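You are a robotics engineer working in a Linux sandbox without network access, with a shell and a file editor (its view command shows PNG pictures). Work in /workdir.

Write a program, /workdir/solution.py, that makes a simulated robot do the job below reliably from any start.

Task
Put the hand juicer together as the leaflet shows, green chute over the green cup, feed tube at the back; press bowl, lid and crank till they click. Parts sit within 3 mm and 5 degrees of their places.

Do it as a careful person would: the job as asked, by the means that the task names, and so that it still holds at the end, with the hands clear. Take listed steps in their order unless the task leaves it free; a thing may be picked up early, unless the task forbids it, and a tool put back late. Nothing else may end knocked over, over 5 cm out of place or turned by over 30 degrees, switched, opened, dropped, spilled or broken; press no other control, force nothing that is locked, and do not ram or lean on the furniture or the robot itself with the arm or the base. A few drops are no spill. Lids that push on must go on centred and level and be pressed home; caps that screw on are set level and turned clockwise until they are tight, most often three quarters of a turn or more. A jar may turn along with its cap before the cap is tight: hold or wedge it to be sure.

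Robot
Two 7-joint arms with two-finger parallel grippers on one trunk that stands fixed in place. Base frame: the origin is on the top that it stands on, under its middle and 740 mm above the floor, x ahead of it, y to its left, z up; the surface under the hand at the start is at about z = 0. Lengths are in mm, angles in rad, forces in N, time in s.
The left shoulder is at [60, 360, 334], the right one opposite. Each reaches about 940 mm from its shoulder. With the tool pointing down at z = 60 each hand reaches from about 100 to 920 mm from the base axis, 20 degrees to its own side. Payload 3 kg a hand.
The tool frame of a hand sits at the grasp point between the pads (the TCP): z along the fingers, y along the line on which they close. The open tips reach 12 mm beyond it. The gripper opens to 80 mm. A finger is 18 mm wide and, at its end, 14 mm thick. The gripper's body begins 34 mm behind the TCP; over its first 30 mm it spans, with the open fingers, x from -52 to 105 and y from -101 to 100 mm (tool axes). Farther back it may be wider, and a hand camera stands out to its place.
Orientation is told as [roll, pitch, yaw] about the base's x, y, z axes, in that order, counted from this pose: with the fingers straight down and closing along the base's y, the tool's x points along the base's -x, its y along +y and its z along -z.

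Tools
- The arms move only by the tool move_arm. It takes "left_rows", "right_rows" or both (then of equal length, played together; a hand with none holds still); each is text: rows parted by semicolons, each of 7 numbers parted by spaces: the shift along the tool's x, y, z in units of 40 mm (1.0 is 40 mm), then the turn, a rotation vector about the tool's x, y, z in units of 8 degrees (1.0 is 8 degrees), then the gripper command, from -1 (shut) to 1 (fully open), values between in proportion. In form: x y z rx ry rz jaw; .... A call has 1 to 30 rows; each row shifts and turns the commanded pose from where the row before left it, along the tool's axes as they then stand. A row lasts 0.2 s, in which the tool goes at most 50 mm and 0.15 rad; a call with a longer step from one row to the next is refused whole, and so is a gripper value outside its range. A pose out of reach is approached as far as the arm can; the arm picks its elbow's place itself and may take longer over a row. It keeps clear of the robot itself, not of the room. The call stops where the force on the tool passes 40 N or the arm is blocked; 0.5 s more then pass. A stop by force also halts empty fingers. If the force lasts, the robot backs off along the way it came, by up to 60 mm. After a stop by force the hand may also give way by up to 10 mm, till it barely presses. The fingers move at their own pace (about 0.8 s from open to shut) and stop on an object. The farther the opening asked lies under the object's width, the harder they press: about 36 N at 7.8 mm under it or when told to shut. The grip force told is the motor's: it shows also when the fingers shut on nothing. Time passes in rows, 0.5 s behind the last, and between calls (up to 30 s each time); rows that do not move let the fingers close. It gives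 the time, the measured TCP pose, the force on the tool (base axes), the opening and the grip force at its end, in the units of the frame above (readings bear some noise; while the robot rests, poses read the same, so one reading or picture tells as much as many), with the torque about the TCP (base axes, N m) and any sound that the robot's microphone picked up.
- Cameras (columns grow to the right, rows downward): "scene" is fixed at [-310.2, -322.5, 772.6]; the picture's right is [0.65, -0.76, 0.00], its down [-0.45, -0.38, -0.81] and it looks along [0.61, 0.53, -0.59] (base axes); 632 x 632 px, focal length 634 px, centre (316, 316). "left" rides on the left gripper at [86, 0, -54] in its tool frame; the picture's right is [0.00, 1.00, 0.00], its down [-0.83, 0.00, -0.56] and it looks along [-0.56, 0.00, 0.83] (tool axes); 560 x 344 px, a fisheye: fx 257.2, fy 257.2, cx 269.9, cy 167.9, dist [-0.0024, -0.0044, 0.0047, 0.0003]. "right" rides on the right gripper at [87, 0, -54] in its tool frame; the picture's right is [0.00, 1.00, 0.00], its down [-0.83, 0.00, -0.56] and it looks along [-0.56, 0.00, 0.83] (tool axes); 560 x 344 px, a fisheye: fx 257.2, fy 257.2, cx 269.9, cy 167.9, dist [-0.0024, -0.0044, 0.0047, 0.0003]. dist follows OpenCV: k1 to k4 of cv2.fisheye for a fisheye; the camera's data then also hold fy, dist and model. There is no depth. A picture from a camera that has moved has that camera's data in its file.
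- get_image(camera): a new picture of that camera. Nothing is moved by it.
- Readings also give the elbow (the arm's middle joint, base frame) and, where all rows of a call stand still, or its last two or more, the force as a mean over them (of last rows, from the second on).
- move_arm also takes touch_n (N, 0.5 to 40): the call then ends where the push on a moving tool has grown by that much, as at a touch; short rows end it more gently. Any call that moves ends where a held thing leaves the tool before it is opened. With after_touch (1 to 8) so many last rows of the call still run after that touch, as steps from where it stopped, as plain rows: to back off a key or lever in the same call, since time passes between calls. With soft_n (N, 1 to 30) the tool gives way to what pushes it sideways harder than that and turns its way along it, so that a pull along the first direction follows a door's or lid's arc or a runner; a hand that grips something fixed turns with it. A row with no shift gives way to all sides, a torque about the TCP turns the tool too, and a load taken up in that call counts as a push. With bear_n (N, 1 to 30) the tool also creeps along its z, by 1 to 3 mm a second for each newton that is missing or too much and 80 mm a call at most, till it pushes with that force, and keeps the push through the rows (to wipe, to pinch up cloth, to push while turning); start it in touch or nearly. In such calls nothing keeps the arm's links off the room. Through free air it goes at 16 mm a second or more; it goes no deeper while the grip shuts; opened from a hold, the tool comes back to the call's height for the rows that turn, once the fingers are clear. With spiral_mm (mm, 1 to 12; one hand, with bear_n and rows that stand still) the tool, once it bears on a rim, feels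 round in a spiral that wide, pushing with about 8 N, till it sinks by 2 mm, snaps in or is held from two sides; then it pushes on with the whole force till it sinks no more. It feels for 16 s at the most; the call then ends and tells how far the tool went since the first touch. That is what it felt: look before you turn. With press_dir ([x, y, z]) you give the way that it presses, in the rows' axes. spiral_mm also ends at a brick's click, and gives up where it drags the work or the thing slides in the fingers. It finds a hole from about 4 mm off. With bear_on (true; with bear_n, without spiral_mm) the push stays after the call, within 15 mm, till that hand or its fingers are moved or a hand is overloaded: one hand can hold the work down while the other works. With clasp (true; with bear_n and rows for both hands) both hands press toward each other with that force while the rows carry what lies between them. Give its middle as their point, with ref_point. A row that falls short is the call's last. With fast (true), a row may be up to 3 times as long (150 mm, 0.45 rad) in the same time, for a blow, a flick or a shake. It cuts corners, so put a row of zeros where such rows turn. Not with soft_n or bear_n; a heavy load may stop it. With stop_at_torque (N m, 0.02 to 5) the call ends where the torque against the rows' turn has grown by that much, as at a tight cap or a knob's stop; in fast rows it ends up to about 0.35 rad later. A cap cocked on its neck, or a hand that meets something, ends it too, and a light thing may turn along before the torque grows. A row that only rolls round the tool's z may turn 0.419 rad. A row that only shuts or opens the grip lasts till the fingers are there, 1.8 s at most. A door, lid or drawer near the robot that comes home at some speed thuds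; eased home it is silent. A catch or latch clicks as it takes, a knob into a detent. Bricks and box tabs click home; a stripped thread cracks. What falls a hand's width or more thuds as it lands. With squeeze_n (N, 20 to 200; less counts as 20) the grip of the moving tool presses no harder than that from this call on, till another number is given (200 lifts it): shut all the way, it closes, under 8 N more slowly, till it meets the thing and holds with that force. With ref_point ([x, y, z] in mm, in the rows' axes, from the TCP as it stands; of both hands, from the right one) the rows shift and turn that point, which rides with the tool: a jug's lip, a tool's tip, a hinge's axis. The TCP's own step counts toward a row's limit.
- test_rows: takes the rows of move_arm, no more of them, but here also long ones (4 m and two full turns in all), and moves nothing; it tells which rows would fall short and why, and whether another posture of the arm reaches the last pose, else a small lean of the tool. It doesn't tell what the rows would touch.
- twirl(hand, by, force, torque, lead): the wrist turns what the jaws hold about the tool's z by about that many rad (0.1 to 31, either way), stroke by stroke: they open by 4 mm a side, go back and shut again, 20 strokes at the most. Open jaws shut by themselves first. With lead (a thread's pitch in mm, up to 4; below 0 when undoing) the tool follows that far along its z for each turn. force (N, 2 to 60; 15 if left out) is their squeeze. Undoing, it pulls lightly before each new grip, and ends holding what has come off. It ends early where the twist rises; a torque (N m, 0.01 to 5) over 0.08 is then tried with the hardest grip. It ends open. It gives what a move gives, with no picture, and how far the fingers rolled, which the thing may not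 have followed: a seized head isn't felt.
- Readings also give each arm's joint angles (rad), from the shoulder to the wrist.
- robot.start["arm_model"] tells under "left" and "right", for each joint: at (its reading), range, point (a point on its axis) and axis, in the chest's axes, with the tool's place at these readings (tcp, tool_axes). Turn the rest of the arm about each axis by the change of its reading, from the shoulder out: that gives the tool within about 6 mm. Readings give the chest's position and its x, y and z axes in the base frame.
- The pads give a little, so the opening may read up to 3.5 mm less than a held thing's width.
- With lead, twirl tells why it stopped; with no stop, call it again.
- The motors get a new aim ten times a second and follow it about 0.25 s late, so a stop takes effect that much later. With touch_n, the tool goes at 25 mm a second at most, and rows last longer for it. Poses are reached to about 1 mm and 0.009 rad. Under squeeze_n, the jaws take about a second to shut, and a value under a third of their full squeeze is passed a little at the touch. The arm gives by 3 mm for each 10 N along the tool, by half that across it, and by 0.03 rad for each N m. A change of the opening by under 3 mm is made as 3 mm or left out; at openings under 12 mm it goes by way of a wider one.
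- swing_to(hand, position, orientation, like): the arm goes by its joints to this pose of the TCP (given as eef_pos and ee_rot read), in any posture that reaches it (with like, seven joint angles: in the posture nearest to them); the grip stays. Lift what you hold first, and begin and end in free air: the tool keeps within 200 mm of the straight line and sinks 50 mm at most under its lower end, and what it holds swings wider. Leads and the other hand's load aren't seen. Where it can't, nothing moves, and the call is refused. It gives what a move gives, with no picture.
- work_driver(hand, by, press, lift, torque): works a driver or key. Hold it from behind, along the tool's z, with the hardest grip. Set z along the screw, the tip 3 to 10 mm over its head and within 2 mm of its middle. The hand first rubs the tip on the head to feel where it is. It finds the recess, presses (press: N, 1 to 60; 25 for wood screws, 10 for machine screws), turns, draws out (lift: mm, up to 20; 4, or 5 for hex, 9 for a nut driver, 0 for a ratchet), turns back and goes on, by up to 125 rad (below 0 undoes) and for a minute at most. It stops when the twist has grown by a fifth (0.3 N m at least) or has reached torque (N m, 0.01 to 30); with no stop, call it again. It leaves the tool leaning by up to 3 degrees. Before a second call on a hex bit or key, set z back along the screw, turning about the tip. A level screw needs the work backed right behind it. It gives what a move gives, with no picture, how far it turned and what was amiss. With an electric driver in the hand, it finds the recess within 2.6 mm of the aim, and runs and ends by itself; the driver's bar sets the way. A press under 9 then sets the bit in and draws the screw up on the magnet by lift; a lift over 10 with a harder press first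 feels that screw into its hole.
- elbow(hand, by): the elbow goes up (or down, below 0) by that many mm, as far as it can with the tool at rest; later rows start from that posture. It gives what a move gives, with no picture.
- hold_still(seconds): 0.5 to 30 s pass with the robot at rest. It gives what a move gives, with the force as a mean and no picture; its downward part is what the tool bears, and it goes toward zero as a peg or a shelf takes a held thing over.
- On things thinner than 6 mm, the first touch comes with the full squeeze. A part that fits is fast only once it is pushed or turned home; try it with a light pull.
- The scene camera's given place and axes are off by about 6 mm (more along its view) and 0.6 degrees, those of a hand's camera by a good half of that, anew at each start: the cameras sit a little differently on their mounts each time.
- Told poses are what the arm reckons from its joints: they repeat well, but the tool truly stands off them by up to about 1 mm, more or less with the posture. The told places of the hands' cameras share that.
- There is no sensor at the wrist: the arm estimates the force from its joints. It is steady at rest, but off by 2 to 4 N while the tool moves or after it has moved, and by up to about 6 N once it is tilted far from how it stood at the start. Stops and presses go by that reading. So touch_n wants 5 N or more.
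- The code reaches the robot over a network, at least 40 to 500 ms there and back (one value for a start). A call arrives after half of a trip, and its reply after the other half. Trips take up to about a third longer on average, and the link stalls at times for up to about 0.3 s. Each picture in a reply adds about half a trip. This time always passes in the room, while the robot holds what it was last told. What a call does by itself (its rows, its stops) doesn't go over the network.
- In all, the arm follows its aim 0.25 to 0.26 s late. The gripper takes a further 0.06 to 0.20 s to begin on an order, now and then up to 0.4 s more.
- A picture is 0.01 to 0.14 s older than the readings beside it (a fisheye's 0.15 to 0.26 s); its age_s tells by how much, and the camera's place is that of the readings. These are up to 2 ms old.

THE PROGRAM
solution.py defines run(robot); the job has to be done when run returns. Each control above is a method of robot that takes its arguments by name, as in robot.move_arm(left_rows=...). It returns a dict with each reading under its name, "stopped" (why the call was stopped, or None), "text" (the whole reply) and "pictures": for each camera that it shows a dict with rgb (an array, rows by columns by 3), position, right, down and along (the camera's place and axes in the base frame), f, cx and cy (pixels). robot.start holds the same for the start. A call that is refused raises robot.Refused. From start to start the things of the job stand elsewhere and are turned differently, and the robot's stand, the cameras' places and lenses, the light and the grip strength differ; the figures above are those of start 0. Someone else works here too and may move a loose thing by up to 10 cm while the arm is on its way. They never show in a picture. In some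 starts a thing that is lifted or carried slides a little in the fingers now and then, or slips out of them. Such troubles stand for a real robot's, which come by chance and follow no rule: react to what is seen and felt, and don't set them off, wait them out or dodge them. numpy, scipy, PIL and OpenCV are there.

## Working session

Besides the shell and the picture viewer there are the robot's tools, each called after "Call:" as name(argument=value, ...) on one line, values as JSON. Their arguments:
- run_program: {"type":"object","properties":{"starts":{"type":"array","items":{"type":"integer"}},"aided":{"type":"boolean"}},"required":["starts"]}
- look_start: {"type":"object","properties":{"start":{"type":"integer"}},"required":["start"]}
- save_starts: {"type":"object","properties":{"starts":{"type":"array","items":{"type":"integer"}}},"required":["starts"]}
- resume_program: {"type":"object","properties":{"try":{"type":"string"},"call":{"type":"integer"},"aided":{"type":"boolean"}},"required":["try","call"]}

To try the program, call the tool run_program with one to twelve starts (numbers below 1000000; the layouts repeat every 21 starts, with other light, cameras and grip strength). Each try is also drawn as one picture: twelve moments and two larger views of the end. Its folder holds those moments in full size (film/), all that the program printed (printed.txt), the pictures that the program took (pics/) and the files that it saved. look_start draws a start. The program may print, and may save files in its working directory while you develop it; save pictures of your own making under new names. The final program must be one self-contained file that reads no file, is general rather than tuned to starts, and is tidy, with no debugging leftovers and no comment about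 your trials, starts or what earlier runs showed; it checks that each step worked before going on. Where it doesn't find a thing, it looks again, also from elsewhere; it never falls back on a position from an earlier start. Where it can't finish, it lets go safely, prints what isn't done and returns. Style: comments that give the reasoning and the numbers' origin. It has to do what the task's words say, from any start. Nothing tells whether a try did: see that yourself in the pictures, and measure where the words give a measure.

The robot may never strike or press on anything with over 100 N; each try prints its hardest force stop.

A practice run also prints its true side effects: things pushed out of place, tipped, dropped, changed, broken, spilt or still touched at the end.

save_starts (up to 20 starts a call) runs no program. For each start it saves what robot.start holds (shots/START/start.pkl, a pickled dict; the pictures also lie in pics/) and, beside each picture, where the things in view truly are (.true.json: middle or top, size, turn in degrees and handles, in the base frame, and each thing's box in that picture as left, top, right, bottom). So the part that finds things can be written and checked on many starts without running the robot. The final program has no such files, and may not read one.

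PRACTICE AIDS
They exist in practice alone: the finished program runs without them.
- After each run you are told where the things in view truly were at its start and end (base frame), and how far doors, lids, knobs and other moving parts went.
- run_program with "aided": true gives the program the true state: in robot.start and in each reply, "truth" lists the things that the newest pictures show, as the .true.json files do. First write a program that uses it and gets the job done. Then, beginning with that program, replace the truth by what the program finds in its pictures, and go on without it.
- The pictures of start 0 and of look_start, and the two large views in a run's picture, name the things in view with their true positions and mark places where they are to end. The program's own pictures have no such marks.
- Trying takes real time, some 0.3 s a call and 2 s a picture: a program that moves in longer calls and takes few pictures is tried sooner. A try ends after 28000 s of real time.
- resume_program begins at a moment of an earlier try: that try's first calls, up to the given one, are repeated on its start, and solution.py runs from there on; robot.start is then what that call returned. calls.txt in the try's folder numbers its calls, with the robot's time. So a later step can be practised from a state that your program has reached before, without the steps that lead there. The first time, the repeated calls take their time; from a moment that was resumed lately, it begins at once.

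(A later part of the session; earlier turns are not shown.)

View /workdir/tmp/o.png

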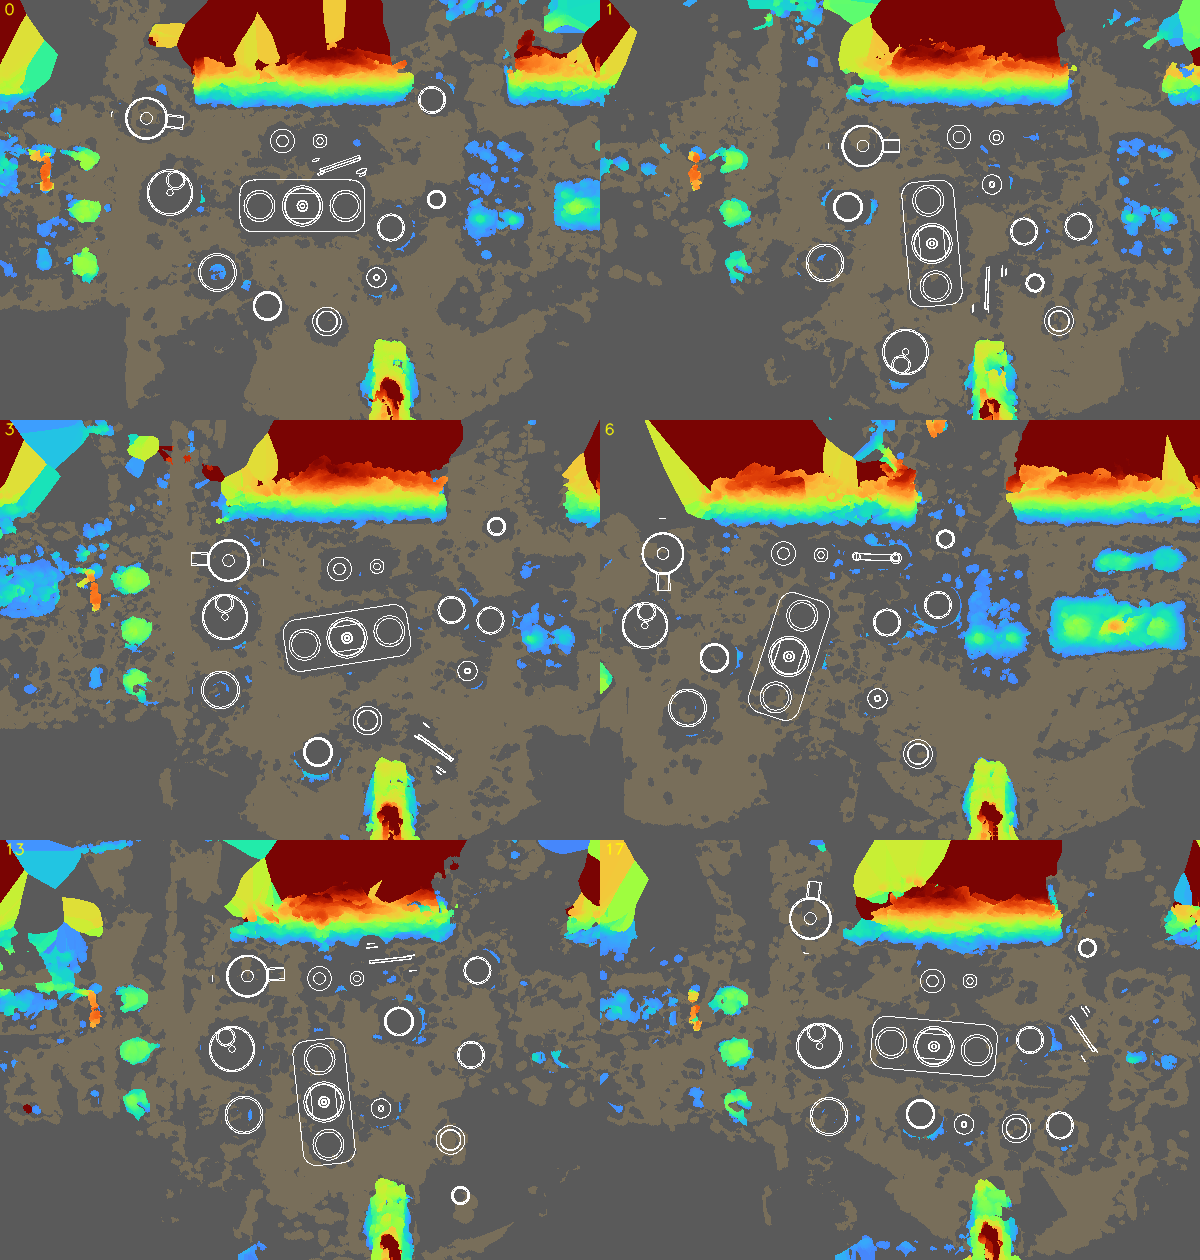

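```bash
cd /workdir; ls; wc -l src/*.py; cat src/a_head.py src/b_shapes.py
```

```text
__pycache__
build.py
data.py
devlib.py
dv.py
lib.py
mont.py
par.sh
pics
runs
rz.py
shots
solution.py
src
start0
tmp
vis.py
   99 src/a_head.py
  196 src/b_shapes.py
   68 src/c_models.py
  282 src/d_view.py
  125 src/e_find.py
  163 src/f_arm.py
  107 src/g_room.py
  104 src/h_plan.py
 1144 total
"""Puts the hand juicer together in the leaflet's order.

Every part is a small model of tubes and boxes. The models' edges are fitted to the hand cameras'
pictures, which gives the parts' poses on the table, in the fingers and on the juicer, and corrects
the cameras' mounts. Each part is then taken with a grasp that is clear of its surroundings at both
ends, lowered by feel, and checked in a picture before the next one is fetched.

Lengths are in mm, angles in rad, forces in N. A pose is a 4 x 4 matrix.
"""
import itertools
from functools import cache, cached_property

import cv2
import numpy as np
from scipy import ndimage
from scipy.spatial.transform import Rotation

UP = np.array([0.0, 0.0, 1.0])
HANDS = ("left", "right")


# ---------------------------------------------------------------------------------------------
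# Poses

def pose(place=(0, 0, 0), turn=(0, 0, 0)):
    """A pose from a place and a rotation vector."""
    result = np.eye(4)
    result[:3, :3] = cv2.Rodrigues(np.array(turn, float))[0]
    result[:3, 3] = place
    return result


def yawed(angle, place=(0, 0, 0)):
    return pose(place, (0, 0, angle))


def inverse(frame):
    return np.linalg.inv(frame)


def apply(frame, points):
    """Points given in a frame (or in each of many frames), told in that frame's parent."""
    turned = np.asarray(points, float) @ np.swapaxes(frame[..., :3, :3], -1, -2)
    return turned + (frame[:3, 3] if frame.ndim == 2 else frame[..., None, :3, 3])


def shifted(frame, by):
    """The same pose moved along the base's axes."""
    result = frame.copy()
    result[..., :3, 3] += by
    return result


def rotvec(frame):
    return Rotation.from_matrix(frame[..., :3, :3]).as_rotvec()


def yaw_of(frame):
    return np.arctan2(frame[1, 0] - frame[0, 1], frame[0, 0] + frame[1, 1])


def tilt_of(frame):
    return np.arccos(np.clip(frame[..., 2, 2], -1, 1))


def wrap(angle):
    return (angle + np.pi) % (2 * np.pi) - np.pi


def length(vectors):
    return np.sqrt(np.einsum("...i,...i", vectors, vectors))


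def unit(vectors):
    return vectors / (length(vectors)[..., None] + 1e-9)


def heading(angle):
    return np.stack([np.cos(angle), np.sin(angle), np.zeros_like(angle, float)], -1)


def spread(low, high, step):
    """Evenly spaced values from low to high, no farther apart than step."""
    return np.linspace(low, high, int(np.ceil(abs(high - low) / step)) + 1)


def lattice(*axes):
    return np.stack(np.meshgrid(*axes, indexing="ij"), -1).reshape(-1, len(axes))


# The tool with its fingers straight down, closing along the base's y.
FINGERS_DOWN = pose(turn=(0, np.pi, 0))


def tool_at(place, yaw, pitch=0.0):
    """A tool pose. Its camera is behind it, seen along yaw, and a positive pitch lifts the camera."""
    return yawed(yaw, place) @ pose(turn=(0, pitch, 0)) @ FINGERS_DOWN


# ---------------------------------------------------------------------------------------------
# Shapes

# Edges are sampled this far apart: about 4 px at the nearest that the hand cameras get.
EDGE_STEP = 1.6
# Solids are shrunk by this much when sight lines are tested, so that they don't hide their own edges.
SKIN = 0.25
# So many edge points are enough to pick a shape out of a picture.
SKETCH_POINTS = 90


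def slab(start, way, low, high):
    """The stretch of the lines start + t * way, t in 0..1, that lies between low and high."""
    way = np.where(np.abs(way) < 1e-9, 1e-9, way)
    first, second = (low - start) / way, (high - start) / way
    return np.maximum(np.minimum(first, second), 0), np.minimum(np.maximum(first, second), 1)


class Tube:
    """A cylinder or cone about its frame's z, hollow if bore (the inner radius) is given."""

    def __init__(self, colour, radius, foot, top, bore=0.0, top_radius=None, frame=None):
        self.colour, self.foot, self.top, self.bore = colour, foot, top, bore
        self.radii = np.array([radius, top_radius or radius], float)
        self.frame = np.eye(4) if frame is None else frame

    def circles(self):
        """(radius, height, side of the wall, side of the end face) of each circular edge."""
        outer = [(self.radii[0], self.foot, 1, -1), (self.radii[1], self.top, 1, 1)]
        inner = [(self.bore, self.foot, -1, -1), (self.bore, self.top, -1, 1)]
        return outer + (inner if self.bore else [])

    def edges(self):
        """Points, tangents and the normals of the two faces that meet there."""
        for radius, height, wall, end in self.circles():
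            out = heading(spread(0, 2 * np.pi, min(EDGE_STEP / radius, 0.4))[1:])
            yield radius * out + height * UP, np.cross(UP, out), wall * out, end * UP + 0 * out

    def flanks(self, eye):
        """Points and tangents of the two lines along which the wall turns away from the eye."""
        heights = spread(self.foot, self.top, EDGE_STEP)[1:-1]
        slope = (self.radii[1] - self.radii[0]) / (self.top - self.foot)
        share = (self.radii[0] + slope * (eye[2] - self.foot)) / (np.hypot(eye[0], eye[1]) + 1e-9)
        if abs(share) < 1:
            radii = self.radii[0] + slope * (heights - self.foot)
            for side in (-1, 1):
                out = heading(np.arctan2(eye[1], eye[0]) + side * np.arccos(share))
                points = radii[:, None] * out + heights[:, None] * UP
                yield points, unit(UP + slope * out) + 0 * points

    def spine(self):
        """Points along the axis, each twice: with the radius there, and with its negative."""
        heights = spread(self.foot, self.top, EDGE_STEP)[1:-1]
        radii = np.interp(heights, (self.foot, self.top), self.radii)
        return [(*apply(self.frame, height * UP), *self.frame[:3, 2], side * radius)
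                for side in (-1, 1) for height, radius in zip(heights, radii)]

    def blocks(self, points, eye, skin):
        """Which of the sight lines from the points to the eye pass through this solid."""
        way = eye - points
        enter, leave = slab(points[:, 2], way[:, 2], self.foot + skin, self.top - skin)
        flat, along = points[:, :2], way[:, :2]
        nearest = np.clip(-(flat * along).sum(1) / ((along ** 2).sum(1) + 1e-9), enter, leave)
        steps = np.stack([enter, nearest, leave])
        radii = length(flat + steps[..., None] * along)
        walls = np.interp(points[:, 2] + steps * way[:, 2], (self.foot, self.top), self.radii)
        return (enter < leave) & (radii < walls - skin).any(0) & (radii.max(0) > self.bore + skin * np.sign(self.bore))

    def surface(self, step):
        """Points and normals on the wall and the end faces."""
        rings = [(np.interp(z, (self.foot, self.top), self.radii), z, 1, 0)
                 for z in spread(self.foot, self.top, step / 2)[1::2]]
        for radius, height, end in ((self.radii[0], self.foot, -1), (self.radii[1], self.top, 1)):
            rings += [(r, height, 0, end) for r in spread(self.bore, radius, step / 2)[1::2]]
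        for radius, height, wall, end in rings:
            out = heading(spread(0, 2 * np.pi, min(step / radius, 1.0))[1:])
            yield radius * out + height * UP, wall * out + end * UP


class Box:
    def __init__(self, colour, xs, ys, zs, frame=None):
        self.colour = colour
        self.limits = np.array([xs, ys, zs], float)
        self.frame = np.eye(4) if frame is None else frame

    def edges(self):
        axes = np.eye(3)
        for along, sides in itertools.product(range(3), itertools.product((0, 1), repeat=2)):
            others = [(along + 1) % 3, (along + 2) % 3]
            points = spread(*self.limits[along], EDGE_STEP)[1:-1, None] * axes[along]
            points[:, others] = self.limits[others, sides]
            normals = [(2 * side - 1) * axes[other] + 0 * points for other, side in zip(others, sides)]
            yield points, axes[along] + 0 * points, *normals

    def flanks(self, eye):
        return ()

    def spine(self):
        return ()

    def blocks(self, points, eye, skin):
        enter, leave = slab(points, eye - points, self.limits[:, 0] + skin, self.limits[:, 1] - skin)
        return enter.max(1) < leave.min(1)

    def surface(self, step):
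        for axis, side in itertools.product(range(3), (0, 1)):
            points = lattice(*[[limits[side]] if k == axis else spread(*limits, step / 2)[1::2]
                               for k, limits in enumerate(self.limits)])
            yield points, (2 * side - 1) * np.eye(3)[axis] + 0 * points


class Shape:
    """A rigid thing made of solids."""

    def __init__(self, *solids):
        self.solids = solids
        self.inverses = [inverse(solid.frame) for solid in solids]
        self.sharp = [np.vstack(column) for column in zip(*map(self.open_edges, solids))]
        patches = [(apply(solid.frame, points), normals @ solid.frame[:3, :3].T, [solid.colour] * len(points))
                   for solid in solids for points, normals in solid.surface(6)]
        self.skin, self.normals, self.colours = (np.concatenate(column) for column in zip(*patches))
        self.points = np.vstack([self.skin, self.sharp[0][::3]])
        self.low, self.high = self.points.min(0), self.points.max(0)
        self.middle = (self.low + self.high) / 2
        self.reach = length(self.points - self.middle).max()
        spine = np.array([row for solid in solids for row in solid.spine()], np.float32).reshape(-1, 7)
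        stride = (len(self.sharp[0]) + len(spine)) // SKETCH_POINTS + 1
        self.sparse = [np.float32(column[::stride]) for column in self.sharp]
        self.spine = spine[stride // 2::stride]
        # Each colour gets as many samples, however small its patch: the green chute tells the bowl best.
        random, palette = np.random.default_rng(0), np.unique(self.colours)
        self.swatches = np.concatenate([random.choice(np.flatnonzero(self.colours == colour), 24) for colour in palette])

    def cloud(self, step):
        """Points all over the shape, no farther apart than step."""
        faces = [apply(solid.frame, points) for solid in self.solids for points, _ in solid.surface(step)]
        return np.vstack([*faces, self.sharp[0][::int(step / EDGE_STEP)]])

    def open_edges(self, solid):
        """A solid's edges, but for the seams where another one of its colour carries a face on."""
        points, *vectors = (np.vstack(column) for column in zip(*solid.edges()))
        points = apply(solid.frame, points)
        tangents, first, second = (vector @ solid.frame[:3, :3].T for vector in vectors)

        def buried(offset):
            places = points + 0.3 * offset
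            return np.any([other.blocks(apply(into, places), apply(into, places + 0.001), 0)
                           for other, into in zip(self.solids, self.inverses) if other.colour == solid.colour], 0)

        seam = (buried(first - 0.35 * second) | buried(second - 0.35 * first)) & ~buried(first + second)
        return [column[~seam] for column in (points, tangents, first, second)]

    def hides(self, points, eye, skin=SKIN):
        """Which points (in this shape's frame) it hides from the eye. Clear plastic hides too, since
        it bends what is seen through it."""
        hidden = np.zeros(len(points), bool)
        for solid, into in zip(self.solids, self.inverses):
            hidden |= solid.blocks(apply(into, points), apply(into, eye), skin)
        return hidden

    def outline(self, eye):
        """Points and tangents of the edges that show from the eye, and which lie against the background."""
        points, tangents, first, second = self.sharp
        sight = eye - points
        facing = ((first * sight).sum(1) > 0).astype(int) + ((second * sight).sum(1) > 0)
        pieces = [(points[facing > 0], tangents[facing > 0], facing[facing > 0] == 1)]
        for solid, into in zip(self.solids, self.inverses):
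            for line, along in solid.flanks(apply(into, eye)):
                pieces.append((apply(solid.frame, line), along @ solid.frame[:3, :3].T, np.ones(len(line), bool)))
        points, tangents, against = (np.concatenate(column) for column in zip(*pieces))
        shows = ~self.hides(points, eye)
        return points[shows], tangents[shows], against[shows]

    def sketch(self, eyes):
        """A thinned outline from each of many eyes, blind to what hides what: points, tangents, weights."""
        points, tangents, first, second = self.sparse
        facing = sum((eyes @ normals.T > (normals * points).sum(1)).astype(int) for normals in (first, second))
        centres, axes, radii = self.spine[:, :3], self.spine[:, 3:6], self.spine[:, 6:]
        sideways = np.cross(axes, unit(eyes[:, None] - centres))
        return (np.hstack([np.broadcast_to(points, (len(eyes), *points.shape)), centres + radii * unit(sideways)]),
                np.vstack([tangents, axes]), np.hstack([np.float32([0, 1, 0.6])[facing], length(sideways)]))


class Wire:
    """Broken lines that always show as edges."""

    def __init__(self, *lines):
        stretches = [(start, end - start) for line in np.array(lines) for start, end in zip(line, line[1:])]
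        shares = np.linspace(0.1, 0.9, 12)[:, None]
        self.points = np.vstack([start + shares * way for start, way in stretches])
        self.tangents = np.vstack([unit(way) + 0 * shares for _, way in stretches])

    def outline(self, eye):
        return self.points, self.tangents, np.ones(len(self.points), bool)
```

```bash
cd /workdir; cat src/c_models.py src/d_view.py
```

```text
# ---------------------------------------------------------------------------------------------
# The juicer

# All sizes are measured on the parts. Each frame lies at the middle of the part's foot, and on the
# finished juicer all are turned like the stand's: x toward PULP, y toward the back.
CUP_REACH = 86.0
TUBE_OFFSET = 27.3
KNOB_REACH = 76.5


def cup(colour):
    return Shape(Tube(colour, 24.2, 0, 51.8, bore=24.0, top_radius=27.1), Tube(colour, 24.4, 0, 3))


COLUMN = [Tube("cream", 40.2, 12, 79.7, top_radius=36.1), Tube("cream", 36.1, 79.7, 82, top_radius=34.7),
          Tube("steel", 11, 82, 96.2), Tube("steel", 11, 96.2, 98, top_radius=9.5),
          Tube("steel", 5, 98, 114.7), Tube("steel", 5, 114.7, 116, top_radius=3.5)]
PLATE = [Box("cream", (-97.7, 97.7), (-52, 52), (0, 12)), Box("cream", (-125, 125), (-24.7, 24.7), (0, 12)),
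         *[Tube("cream", 27.3, 0, 12, frame=pose((x, y, 0))) for x in (-97.7, 97.7) for y in (-24.7, 24.7)],
         Tube("green", 31, 12, 12.5, bore=25.5, frame=pose((CUP_REACH, 0, 0))),
         Tube("steel", 31, 12, 12.5, bore=25.5, frame=pose((-CUP_REACH, 0, 0)))]
BOWL = [Tube("clear", 42, 0, 46.3, bore=39), Tube("clear", 40, 0, 3.7, bore=11.6)]
OUTLETS = [Box("green", (41.8, 73.9), (-13, 13), (1.5, 5.2)), Box("green", (41.8, 73.9), (10.2, 13), (1.5, 16.1)),
           Box("green", (41.8, 73.9), (-13, -10.2), (1.5, 16.1)),
           Tube("steel", 5.3, 42, 69.8, frame=pose((0, 0, 7.5), (0, -np.pi / 2, 0)))]
LID = [Tube("cream", 45.7, 0, 31.9, bore=42.5), Tube("cream", 43, 28, 31.9, bore=6.3)]
KNOB = [Tube("black", radius, foot, top, top_radius=top_radius, frame=pose((KNOB_REACH, 0, 0)))
        for radius, foot, top, top_radius in ((7.8, 29.2, 43, 11), (11, 43, 55.2, 11), (11, 55.2, 63, 7))]

SHAPES = {
    "stand": Shape(*PLATE, *COLUMN),
    "clear cup": cup("clear"),
    "green cup": cup("green"),
    "sieve": Shape(Tube("steel", 28.5, 10.2, 17.7, bore=19.7), Tube("steel", 21, 0, 10.2, bore=19.7),
                   Tube("steel", 20, 0, 4)),
    "ring": Shape(Tube("orange", 23.8, 0, 3.8, bore=11.6)),
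    "bowl": Shape(*BOWL, *OUTLETS),
    # The cage's six thin bars are left out, so that its turn needn't be known.
    "cage": Shape(Tube("green", 37.8, 0, 7.1, bore=34.1), Tube("green", 37.8, 40.7, 52, bore=34.1)),
    "strainer": Shape(Tube("black", 29, 51.8, 61.2, bore=25.5), Tube("mesh", 25.3, 0, 51.8, top_radius=27.5)),
    "auger": Shape(Tube("brown", 19.3, 0, 48.7, top_radius=19.5), Tube("steel", 6, 48.7, 74.3),
                   Tube("steel", 4, 74.3, 94.5)),
    "washer": Shape(Tube("white", 14, 0, 4.3, bore=6.6)),
    "lid": Shape(*LID, Tube("cream", 18.5, 31.9, 51.4, bore=15.4, frame=pose((0, TUBE_OFFSET, 0)))),
    "pusher": Shape(Tube("green", 18.3, 18, 30), Tube("green", 18.3, 30, 32.1, top_radius=16.5),
                    Tube("green", 14.4, 1.4, 18)),
    "crank": Shape(Tube("steel", 7.3, 0, 30.9), Box("steel", (0, 83.5), (-6, 6), (24, 29.2)), *KNOB),
}
# The things that aren't round, each with a round piece by which it is first spotted.
CORES = {"stand": Shape(*COLUMN), "bowl": Shape(*BOWL), "lid": Shape(*LID), "crank": Shape(*KNOB)}

# Middle and spread of each colour, as logarithms of brightness, red / green and blue / green.
TONES = {
    "black": ((3.6, 0.1, -0.15), (0.7, 0.2, 0.3)), "brown": ((3.85, 0.34, -0.43), (0.6, 0.16, 0.3)),
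    "clear": ((4.95, 0.07, -0.2), (0.4, 0.13, 0.18)), "cream": ((5.25, 0.04, -0.12), (0.35, 0.1, 0.14)),
    "green": ((4.4, -0.38, -0.72), (0.8, 0.25, 0.35)), "orange": ((4.85, 0.52, -0.72), (0.5, 0.2, 0.25)),
    "steel": ((4.9, 0.05, -0.12), (0.8, 0.15, 0.2)), "mesh": ((3.8, 0.18, -0.3), (0.9, 0.18, 0.25)),
    "white": ((5.3, -0.03, -0.02), (0.35, 0.1, 0.12)),
}

# Where the parts' feet end up in the stand's frame, in the leaflet's order.
SEATS = {
    "clear cup": (-CUP_REACH, 0, 12), "green cup": (CUP_REACH, 0, 12), "sieve": (-CUP_REACH, 0, 54),
    "ring": (0, 0, 82), "bowl": (0, 0, 86), "cage": (0, 0, 90), "strainer": (0, 0, 90), "auger": (0, 0, 98),
    "washer": (0, 0, 148), "lid": (0, 0, 128), "pusher": (0, TUBE_OFFSET, 162), "crank": (0, 0, 172.5),
}


def finger_boxes(width):
    """Both fingers at an opening, in the tool's frame: pad and tip, slanted shank, and root."""
    spans = [((0, 14), (-6, 12)), ((6, 21), (-20, -6)), ((4, 26), (-36, -20))]
    return [Box("hand", (-9, 9), sorted(side * (width / 2 + np.array(ys))), zs)
            for side in (-1, 1) for ys, zs in spans]


# The corners of a black pad as its hand's camera sees them, counted from the pad's face.
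PAD_CORNERS = [(-7.7, 0.3, -6.5), (-7.7, 7.75, -6.5), (9.9, 8.9, -5.8), (9.9, 8.85, 8.0), (9.9, 1.3, 8.0)]
# The gripper's body, which widens away from the fingers, the box on its back and the camera on its stalk.
BODY_BOXES = [Box("hand", (-20, 20), (-101, 101), (-55, -34)), Box("hand", (-31, 31), (-104, 104), (-105, -55)),
              Box("hand", (-54, -20), (-18, 18), (-88, -48)), Box("hand", (72, 106), (-14, 14), (-78, -42)),
              Box("hand", (25, 80), (-6, 6), (-90, -62))]


# ---------------------------------------------------------------------------------------------
# Pictures

# Brightness and two colour differences: clear plastic differs from the wood mostly in colour.
OPPONENT = np.array([[1 / 3, 1 / 3, 1 / 3], [0.7, -0.7, 0], [0.45, 0.45, -0.9]], np.float32)
# Beyond this many px from the middle the fisheye's picture fades to black.
LENS_RADIUS = 268
# The slope (share of the brightness per px) at which an edge counts half; the grain gives a third of it.
HALF_EDGE = 0.02


def sample(image, pixels):
    """Bilinear samples of an image at pixel places of any shape."""
    flat = pixels.reshape(-1, 2).astype(np.float32)
    rows = np.resize(flat, (len(flat) // 1024 + 1, 1024, 2))
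    values = cv2.remap(image, rows, None, cv2.INTER_LINEAR)
    return values.reshape(-1, *image.shape[2:])[:len(flat)].reshape(*pixels.shape[:-1], *image.shape[2:])


class Mount:
    """Where a hand's camera sits: as told, and the correction that its own pictures call for."""

    def __init__(self):
        self.readings = []
        self.fix = np.eye(4)

    def learn(self, tool, camera):
        self.readings.append(inverse(tool) @ camera)
        mean = np.mean(self.readings, 0)
        self.told = pose(mean[:3, 3], rotvec(mean))

    def calibrate(self, views):
        """Moves the camera till the finger pads lie where they show, in views with one opening.
        Returns whether the pads were found."""
        # The brightest of all pictures wipes out the room and leaves the black pads.
        merged = View({**views[0].picture, "rgb": np.max([view.rgb for view in views], 0)}, self, 0)
        merged.hand = []
        half = np.mean([view.width for view in views]) / 2
        pads = Wire(*[[(x, side * (half + y), z) for x, y, z in PAD_CORNERS] for side in (-1, 1)])
        fit = Fit([merged], pads, np.eye(4), [3, 3, 4, 0.004, 0.004, 0.005], self.told @ self.fix, carried=True)
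        if fit.score > 0.55:
            self.fix = inverse(self.told) @ inverse(fit.frame) @ self.told @ self.fix
        return fit.score > 0.55


class View:
    """One picture of a hand's camera, with the geometry to look things up in it."""

    def __init__(self, picture, mount, width):
        self.picture, self.rgb = picture, picture["rgb"]
        self.mount, self.width = mount, width
        axes = np.array([picture["right"], picture["down"], picture["along"]]).T
        self.told = pose(picture["position"], Rotation.from_matrix(axes).as_rotvec())
        self.focal, self.centre = float(picture["f"]), np.array([picture["cx"], picture["cy"]], np.float32)
        self.lens = [*map(float, picture["dist"][::-1]), 1.0]
        self.hand = finger_boxes(width) + BODY_BOXES[:2]
        self.smooth = cv2.GaussianBlur(self.rgb.astype(np.float32), (0, 0), 0.7)

    @cached_property
    def slopes(self):
        """Slopes count relative to the brightness round about, so that edges in shadow count as much."""
        level = cv2.GaussianBlur(self.smooth.mean(2), (0, 0), 5)[..., None] + 40
        return [np.gradient(self.smooth @ OPPONENT.T, axis=axis) / level for axis in (1, 0)]

    @cached_property
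    def grain(self):
        """The edges' directions as doubled angles, so that those of a texture cancel out. They are
        blurred over about 2 mm on the table, half the step of a search."""
        by_x, by_y = self.slopes
        doubled = np.dstack([(by_y ** 2 - by_x ** 2).sum(2), -2 * (by_x * by_y).sum(2)])
        doubled /= (by_x ** 2 + by_y ** 2).sum(2, keepdims=True) + HALF_EDGE ** 2
        return cv2.GaussianBlur(doubled, (0, 0), 1.6 * self.focal / max(self.told[2, 3], 200))

    @cached_property
    def tones(self):
        # 8 is added since the grain would rule the colour of what is nearly black.
        red, green, blue = np.moveaxis(self.smooth + 8, 2, 0)
        return np.log(np.dstack([(red + green + blue) / 3, red / green, blue / green]))

    @property
    def camera(self):
        return self.told @ self.mount.fix

    @property
    def tool(self):
        """The tool's pose. The camera's told pose is free of the noise that the tool's reading bears."""
        return self.told @ inverse(self.mount.told)

    def project(self, points):
        into = inverse(self.camera).astype(np.float32)
        local = np.asarray(points, np.float32) @ into[:3, :3].T + into[:3, 3]
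        off_axis = np.hypot(local[..., 0], local[..., 1]) + 1e-6
        angle = np.arctan2(off_axis, local[..., 2])
        bent = self.focal * angle * np.polyval(np.float32(self.lens), angle * angle)
        return self.centre + local[..., :2] * (bent / off_axis)[..., None]

    def rays(self, pixels):
        offset = (pixels - self.centre) / self.focal
        angle = bent = length(offset)
        for _ in range(3):
            angle = bent / np.polyval(self.lens, angle * angle)
        local = np.concatenate([unit(offset) * np.sin(angle)[..., None], np.cos(angle)[..., None]], -1)
        return local @ self.camera[:3, :3].T

    def frames(self, pixels, border=3):
        """Which pixel places lie in the lit part of the picture."""
        size = np.array(self.rgb.shape[1::-1])
        inside = ((pixels > border) & (pixels < size - 1 - border)).all(-1)
        return inside & (length(pixels - size / 2) < LENS_RADIUS)

    def behind_hand(self, points, margin):
        into = inverse(self.tool)
        points, eye = apply(into, points), apply(into, self.camera[:3, 3])
        return sum((box.blocks(points, eye, -margin) for box in self.hand), np.zeros(len(points))) > 0

    def shows(self, points, others=()):
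        """Which points are in the picture and hidden neither by the hand nor by the other things."""
        shown = self.frames(self.project(points)) & ~self.behind_hand(points, 1.5)
        eye = self.camera[:3, 3]
        for shape, frame in others:
            if shown.any():
                into = inverse(frame)
                local, local_eye = apply(into, points[shown]), apply(into, eye)
                if length(np.cross(unit(local - local_eye), shape.middle - local_eye)).min() < shape.reach:
                    shown[shown] = ~shape.hides(local, local_eye)
        return shown


# ---------------------------------------------------------------------------------------------
# Fitting shapes to pictures

# A shape's edges err together (light, rounded corners), so this many samples count as one measurement.
SAMPLES_PER_MEASURE = 6


class Trace:
    """A shape's visible edges in one view, and how edge-like the picture is along each one's normal."""

    def __init__(self, view, shape, frame, reach, others=()):
        eye = view.camera[:3, 3]
        points, tangents, against = shape.outline(apply(inverse(frame), eye))
        points, tangents = apply(frame, points), tangents @ frame[:3, :3].T
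        self.whole = len(points)
        shown = view.shows(points, others)
        self.points, tangents, self.against = points[shown], tangents[shown], against[shown]
        self.pixels = view.project(self.points)
        along = view.project(self.points + tangents) - self.pixels
        self.weights = np.minimum(length(along) * EDGE_STEP / 3, 1) * np.where(self.against, 1, 0.6)
        along = unit(along)
        self.normals = along[:, ::-1] * (1, -1)
        # px along the normal for each mm that a point moves in space
        across = unit(np.cross(self.points - eye, tangents))
        self.levers = across * ((view.project(self.points + across) - self.pixels) * self.normals).sum(1)[:, None]
        self.offsets = spread(-reach, reach, 0.5)
        places = self.pixels[:, None] + self.offsets[:, None] * self.normals[:, None]
        by_x, by_y = (sample(slope, places) for slope in view.slopes)
        crossing, running = (length(by_x * way[:, None, :1] + by_y * way[:, None, 1:])
                             for way in (self.normals, along))
        self.slope = crossing
        self.strength = crossing ** 2 / (crossing ** 2 + 4 * running ** 2 + HALF_EDGE ** 2)

    def peaks(self):
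        """Where along the normals the edges lie (px, between samples), and how strong they are."""
        before, here, after = self.slope[:, :-2], self.slope[:, 1:-1], self.slope[:, 2:]
        is_peak = (here > before) & (here >= after)
        between = 0.25 * (after - before) / np.where(is_peak, 2 * here - before - after, 1)
        return self.offsets[1:-1] + between * is_peak, self.strength[:, 1:-1] * is_peak

    def ridges(self, blur):
        """The peaks as a profile again, each spread over about blur px."""
        places, strengths = self.peaks()
        best = np.zeros_like(self.slope)
        span = int(4 * blur) + 1
        padded_places, padded = (np.pad(a, ((0, 0), (span + 1, span + 1))) for a in (places, strengths))
        for start in range(2 * span + 1):
            window = slice(start, start + best.shape[1])
            bell = np.exp(-0.5 * ((padded_places[:, window] - self.offsets) / blur) ** 2)
            best = np.maximum(best, padded[:, window] * bell)
        return best

    def pull(self, moved, blur):
        """For edges moved by so many px: where the picture wants them, and how firmly (0 to 1)."""
        places, strengths = self.peaks()
        votes = strengths * np.exp(-0.5 * ((places - moved[:, None]) / blur) ** 2)
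        total = votes.sum(1) + 1e-9
        return (votes * places).sum(1) / total, total / (total + 0.25)

    def by_motion(self, frame):
        """px for each mm and rad that the thing moves along and about the axes of frame."""
        arms = np.cross(self.points - frame[:3, 3], self.levers)
        return np.hstack([self.levers @ frame[:3, :3], arms @ frame[:3, :3]])

    def support(self):
        return (self.weights * self.ridges(0.9)[:, len(self.offsets) // 2]).sum()


def settle(traces, jacobians, errors, sigmas, blurs):
    """The step of the unknowns that brings the traced edges onto the pictures' edges, and its
    covariance. errors tells how far the unknowns already are from what is expected of them."""
    step = np.zeros(len(sigmas))
    for blur in blurs:
        normal, right = np.diag(sigmas ** -2.0), -errors / sigmas ** 2
        for trace, jacobian in zip(traces, jacobians):
            wanted, firmness = trace.pull(jacobian @ step, blur)
            weighted = jacobian.T * (trace.weights * firmness / (SAMPLES_PER_MEASURE * 0.5 ** 2))
            normal += weighted @ jacobian
            right += weighted @ wanted
        step = np.linalg.solve(normal, right)
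    return step, np.linalg.inv(normal)


def moved_by(frame, axes, step):
    """frame after a step (shift and turn) along and about the given axes."""
    return axes @ pose(step[:3], step[3:]) @ inverse(axes) @ frame


class Fit:
    """The pose of a shape that suits some views best, near an expected pose.

    sigmas are the doubts about that pose along and about the given axes (by default its own).
    With carried, the poses are in the tool's frame. score is the share of the visible edges that the
    pictures bear out, and seen the number of edge samples behind it."""

    def __init__(self, views, shape, frame, sigmas, axes=None, others=(), carried=False):
        sigmas = np.array(sigmas, float)
        axes = frame if axes is None else axes
        bases = [view.tool if carried else np.eye(4) for view in views]

        def trace_all(step, reach):
            placed = moved_by(frame, axes, step)
            pivot = shifted(axes, axes[:3, :3] @ step[:3])
            traces = [Trace(view, shape, base @ placed, reach, others) for view, base in zip(views, bases)]
            return traces, [trace.by_motion(base @ pivot) for trace, base in zip(traces, bases)]

        step = self.search(trace_all, sigmas)
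        for blurs in ((1.5, 1.2, 1.0, 1.0), (1.0, 0.8, 0.7, 0.7)):
            more, self.covariance = settle(*trace_all(step, 4), step, sigmas, blurs)
            step = step + more
        traces = trace_all(step, 3)[0]
        self.step, self.frame = step, moved_by(frame, axes, step)
        self.seen = sum(trace.weights.sum() for trace in traces)
        self.score = sum(trace.support() for trace in traces) / max(self.seen, 20)

    @staticmethod
    def search(trace_all, sigmas):
        """The best of many random steps, drawn ever closer round the best ones so far. Plain descent
        would catch on the wrong edge of a thin wall."""
        traces, jacobians = trace_all(np.zeros(6), 1)
        jacobian = np.vstack(jacobians)
        if not len(jacobian):
            return np.zeros(6)
        reach = np.clip(np.ceil(2.5 * np.percentile(length(jacobian * sigmas), 80)), 4, 40)
        traces = trace_all(np.zeros(6), reach)[0]
        weights = np.concatenate([trace.weights for trace in traces])
        some = slice(None, None, len(weights) // 400 + 1)
        ridges = np.vstack([trace.ridges(1.1) for trace in traces])[some] * weights[some, None]
        ridges[:, [0, -1]] = 0
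        random = np.random.default_rng(0)
        best = np.zeros((1, 6))
        for scale in (1.3, 0.5, 0.25, 0.12, 0.06):
            steps = np.vstack([best, random.choice(best, 1200) + random.normal(size=(1200, 6)) * sigmas * scale])
            columns = np.clip(np.rint(2 * (steps @ jacobian[some].T + reach)), 0, ridges.shape[1] - 1).astype(int)
            scores = ridges[np.arange(len(ridges)), columns].sum(1) / weights[some].sum()
            best = steps[np.argsort(0.002 * ((steps / sigmas) ** 2).sum(1) - scores)[:12]]
        return best[0]
```

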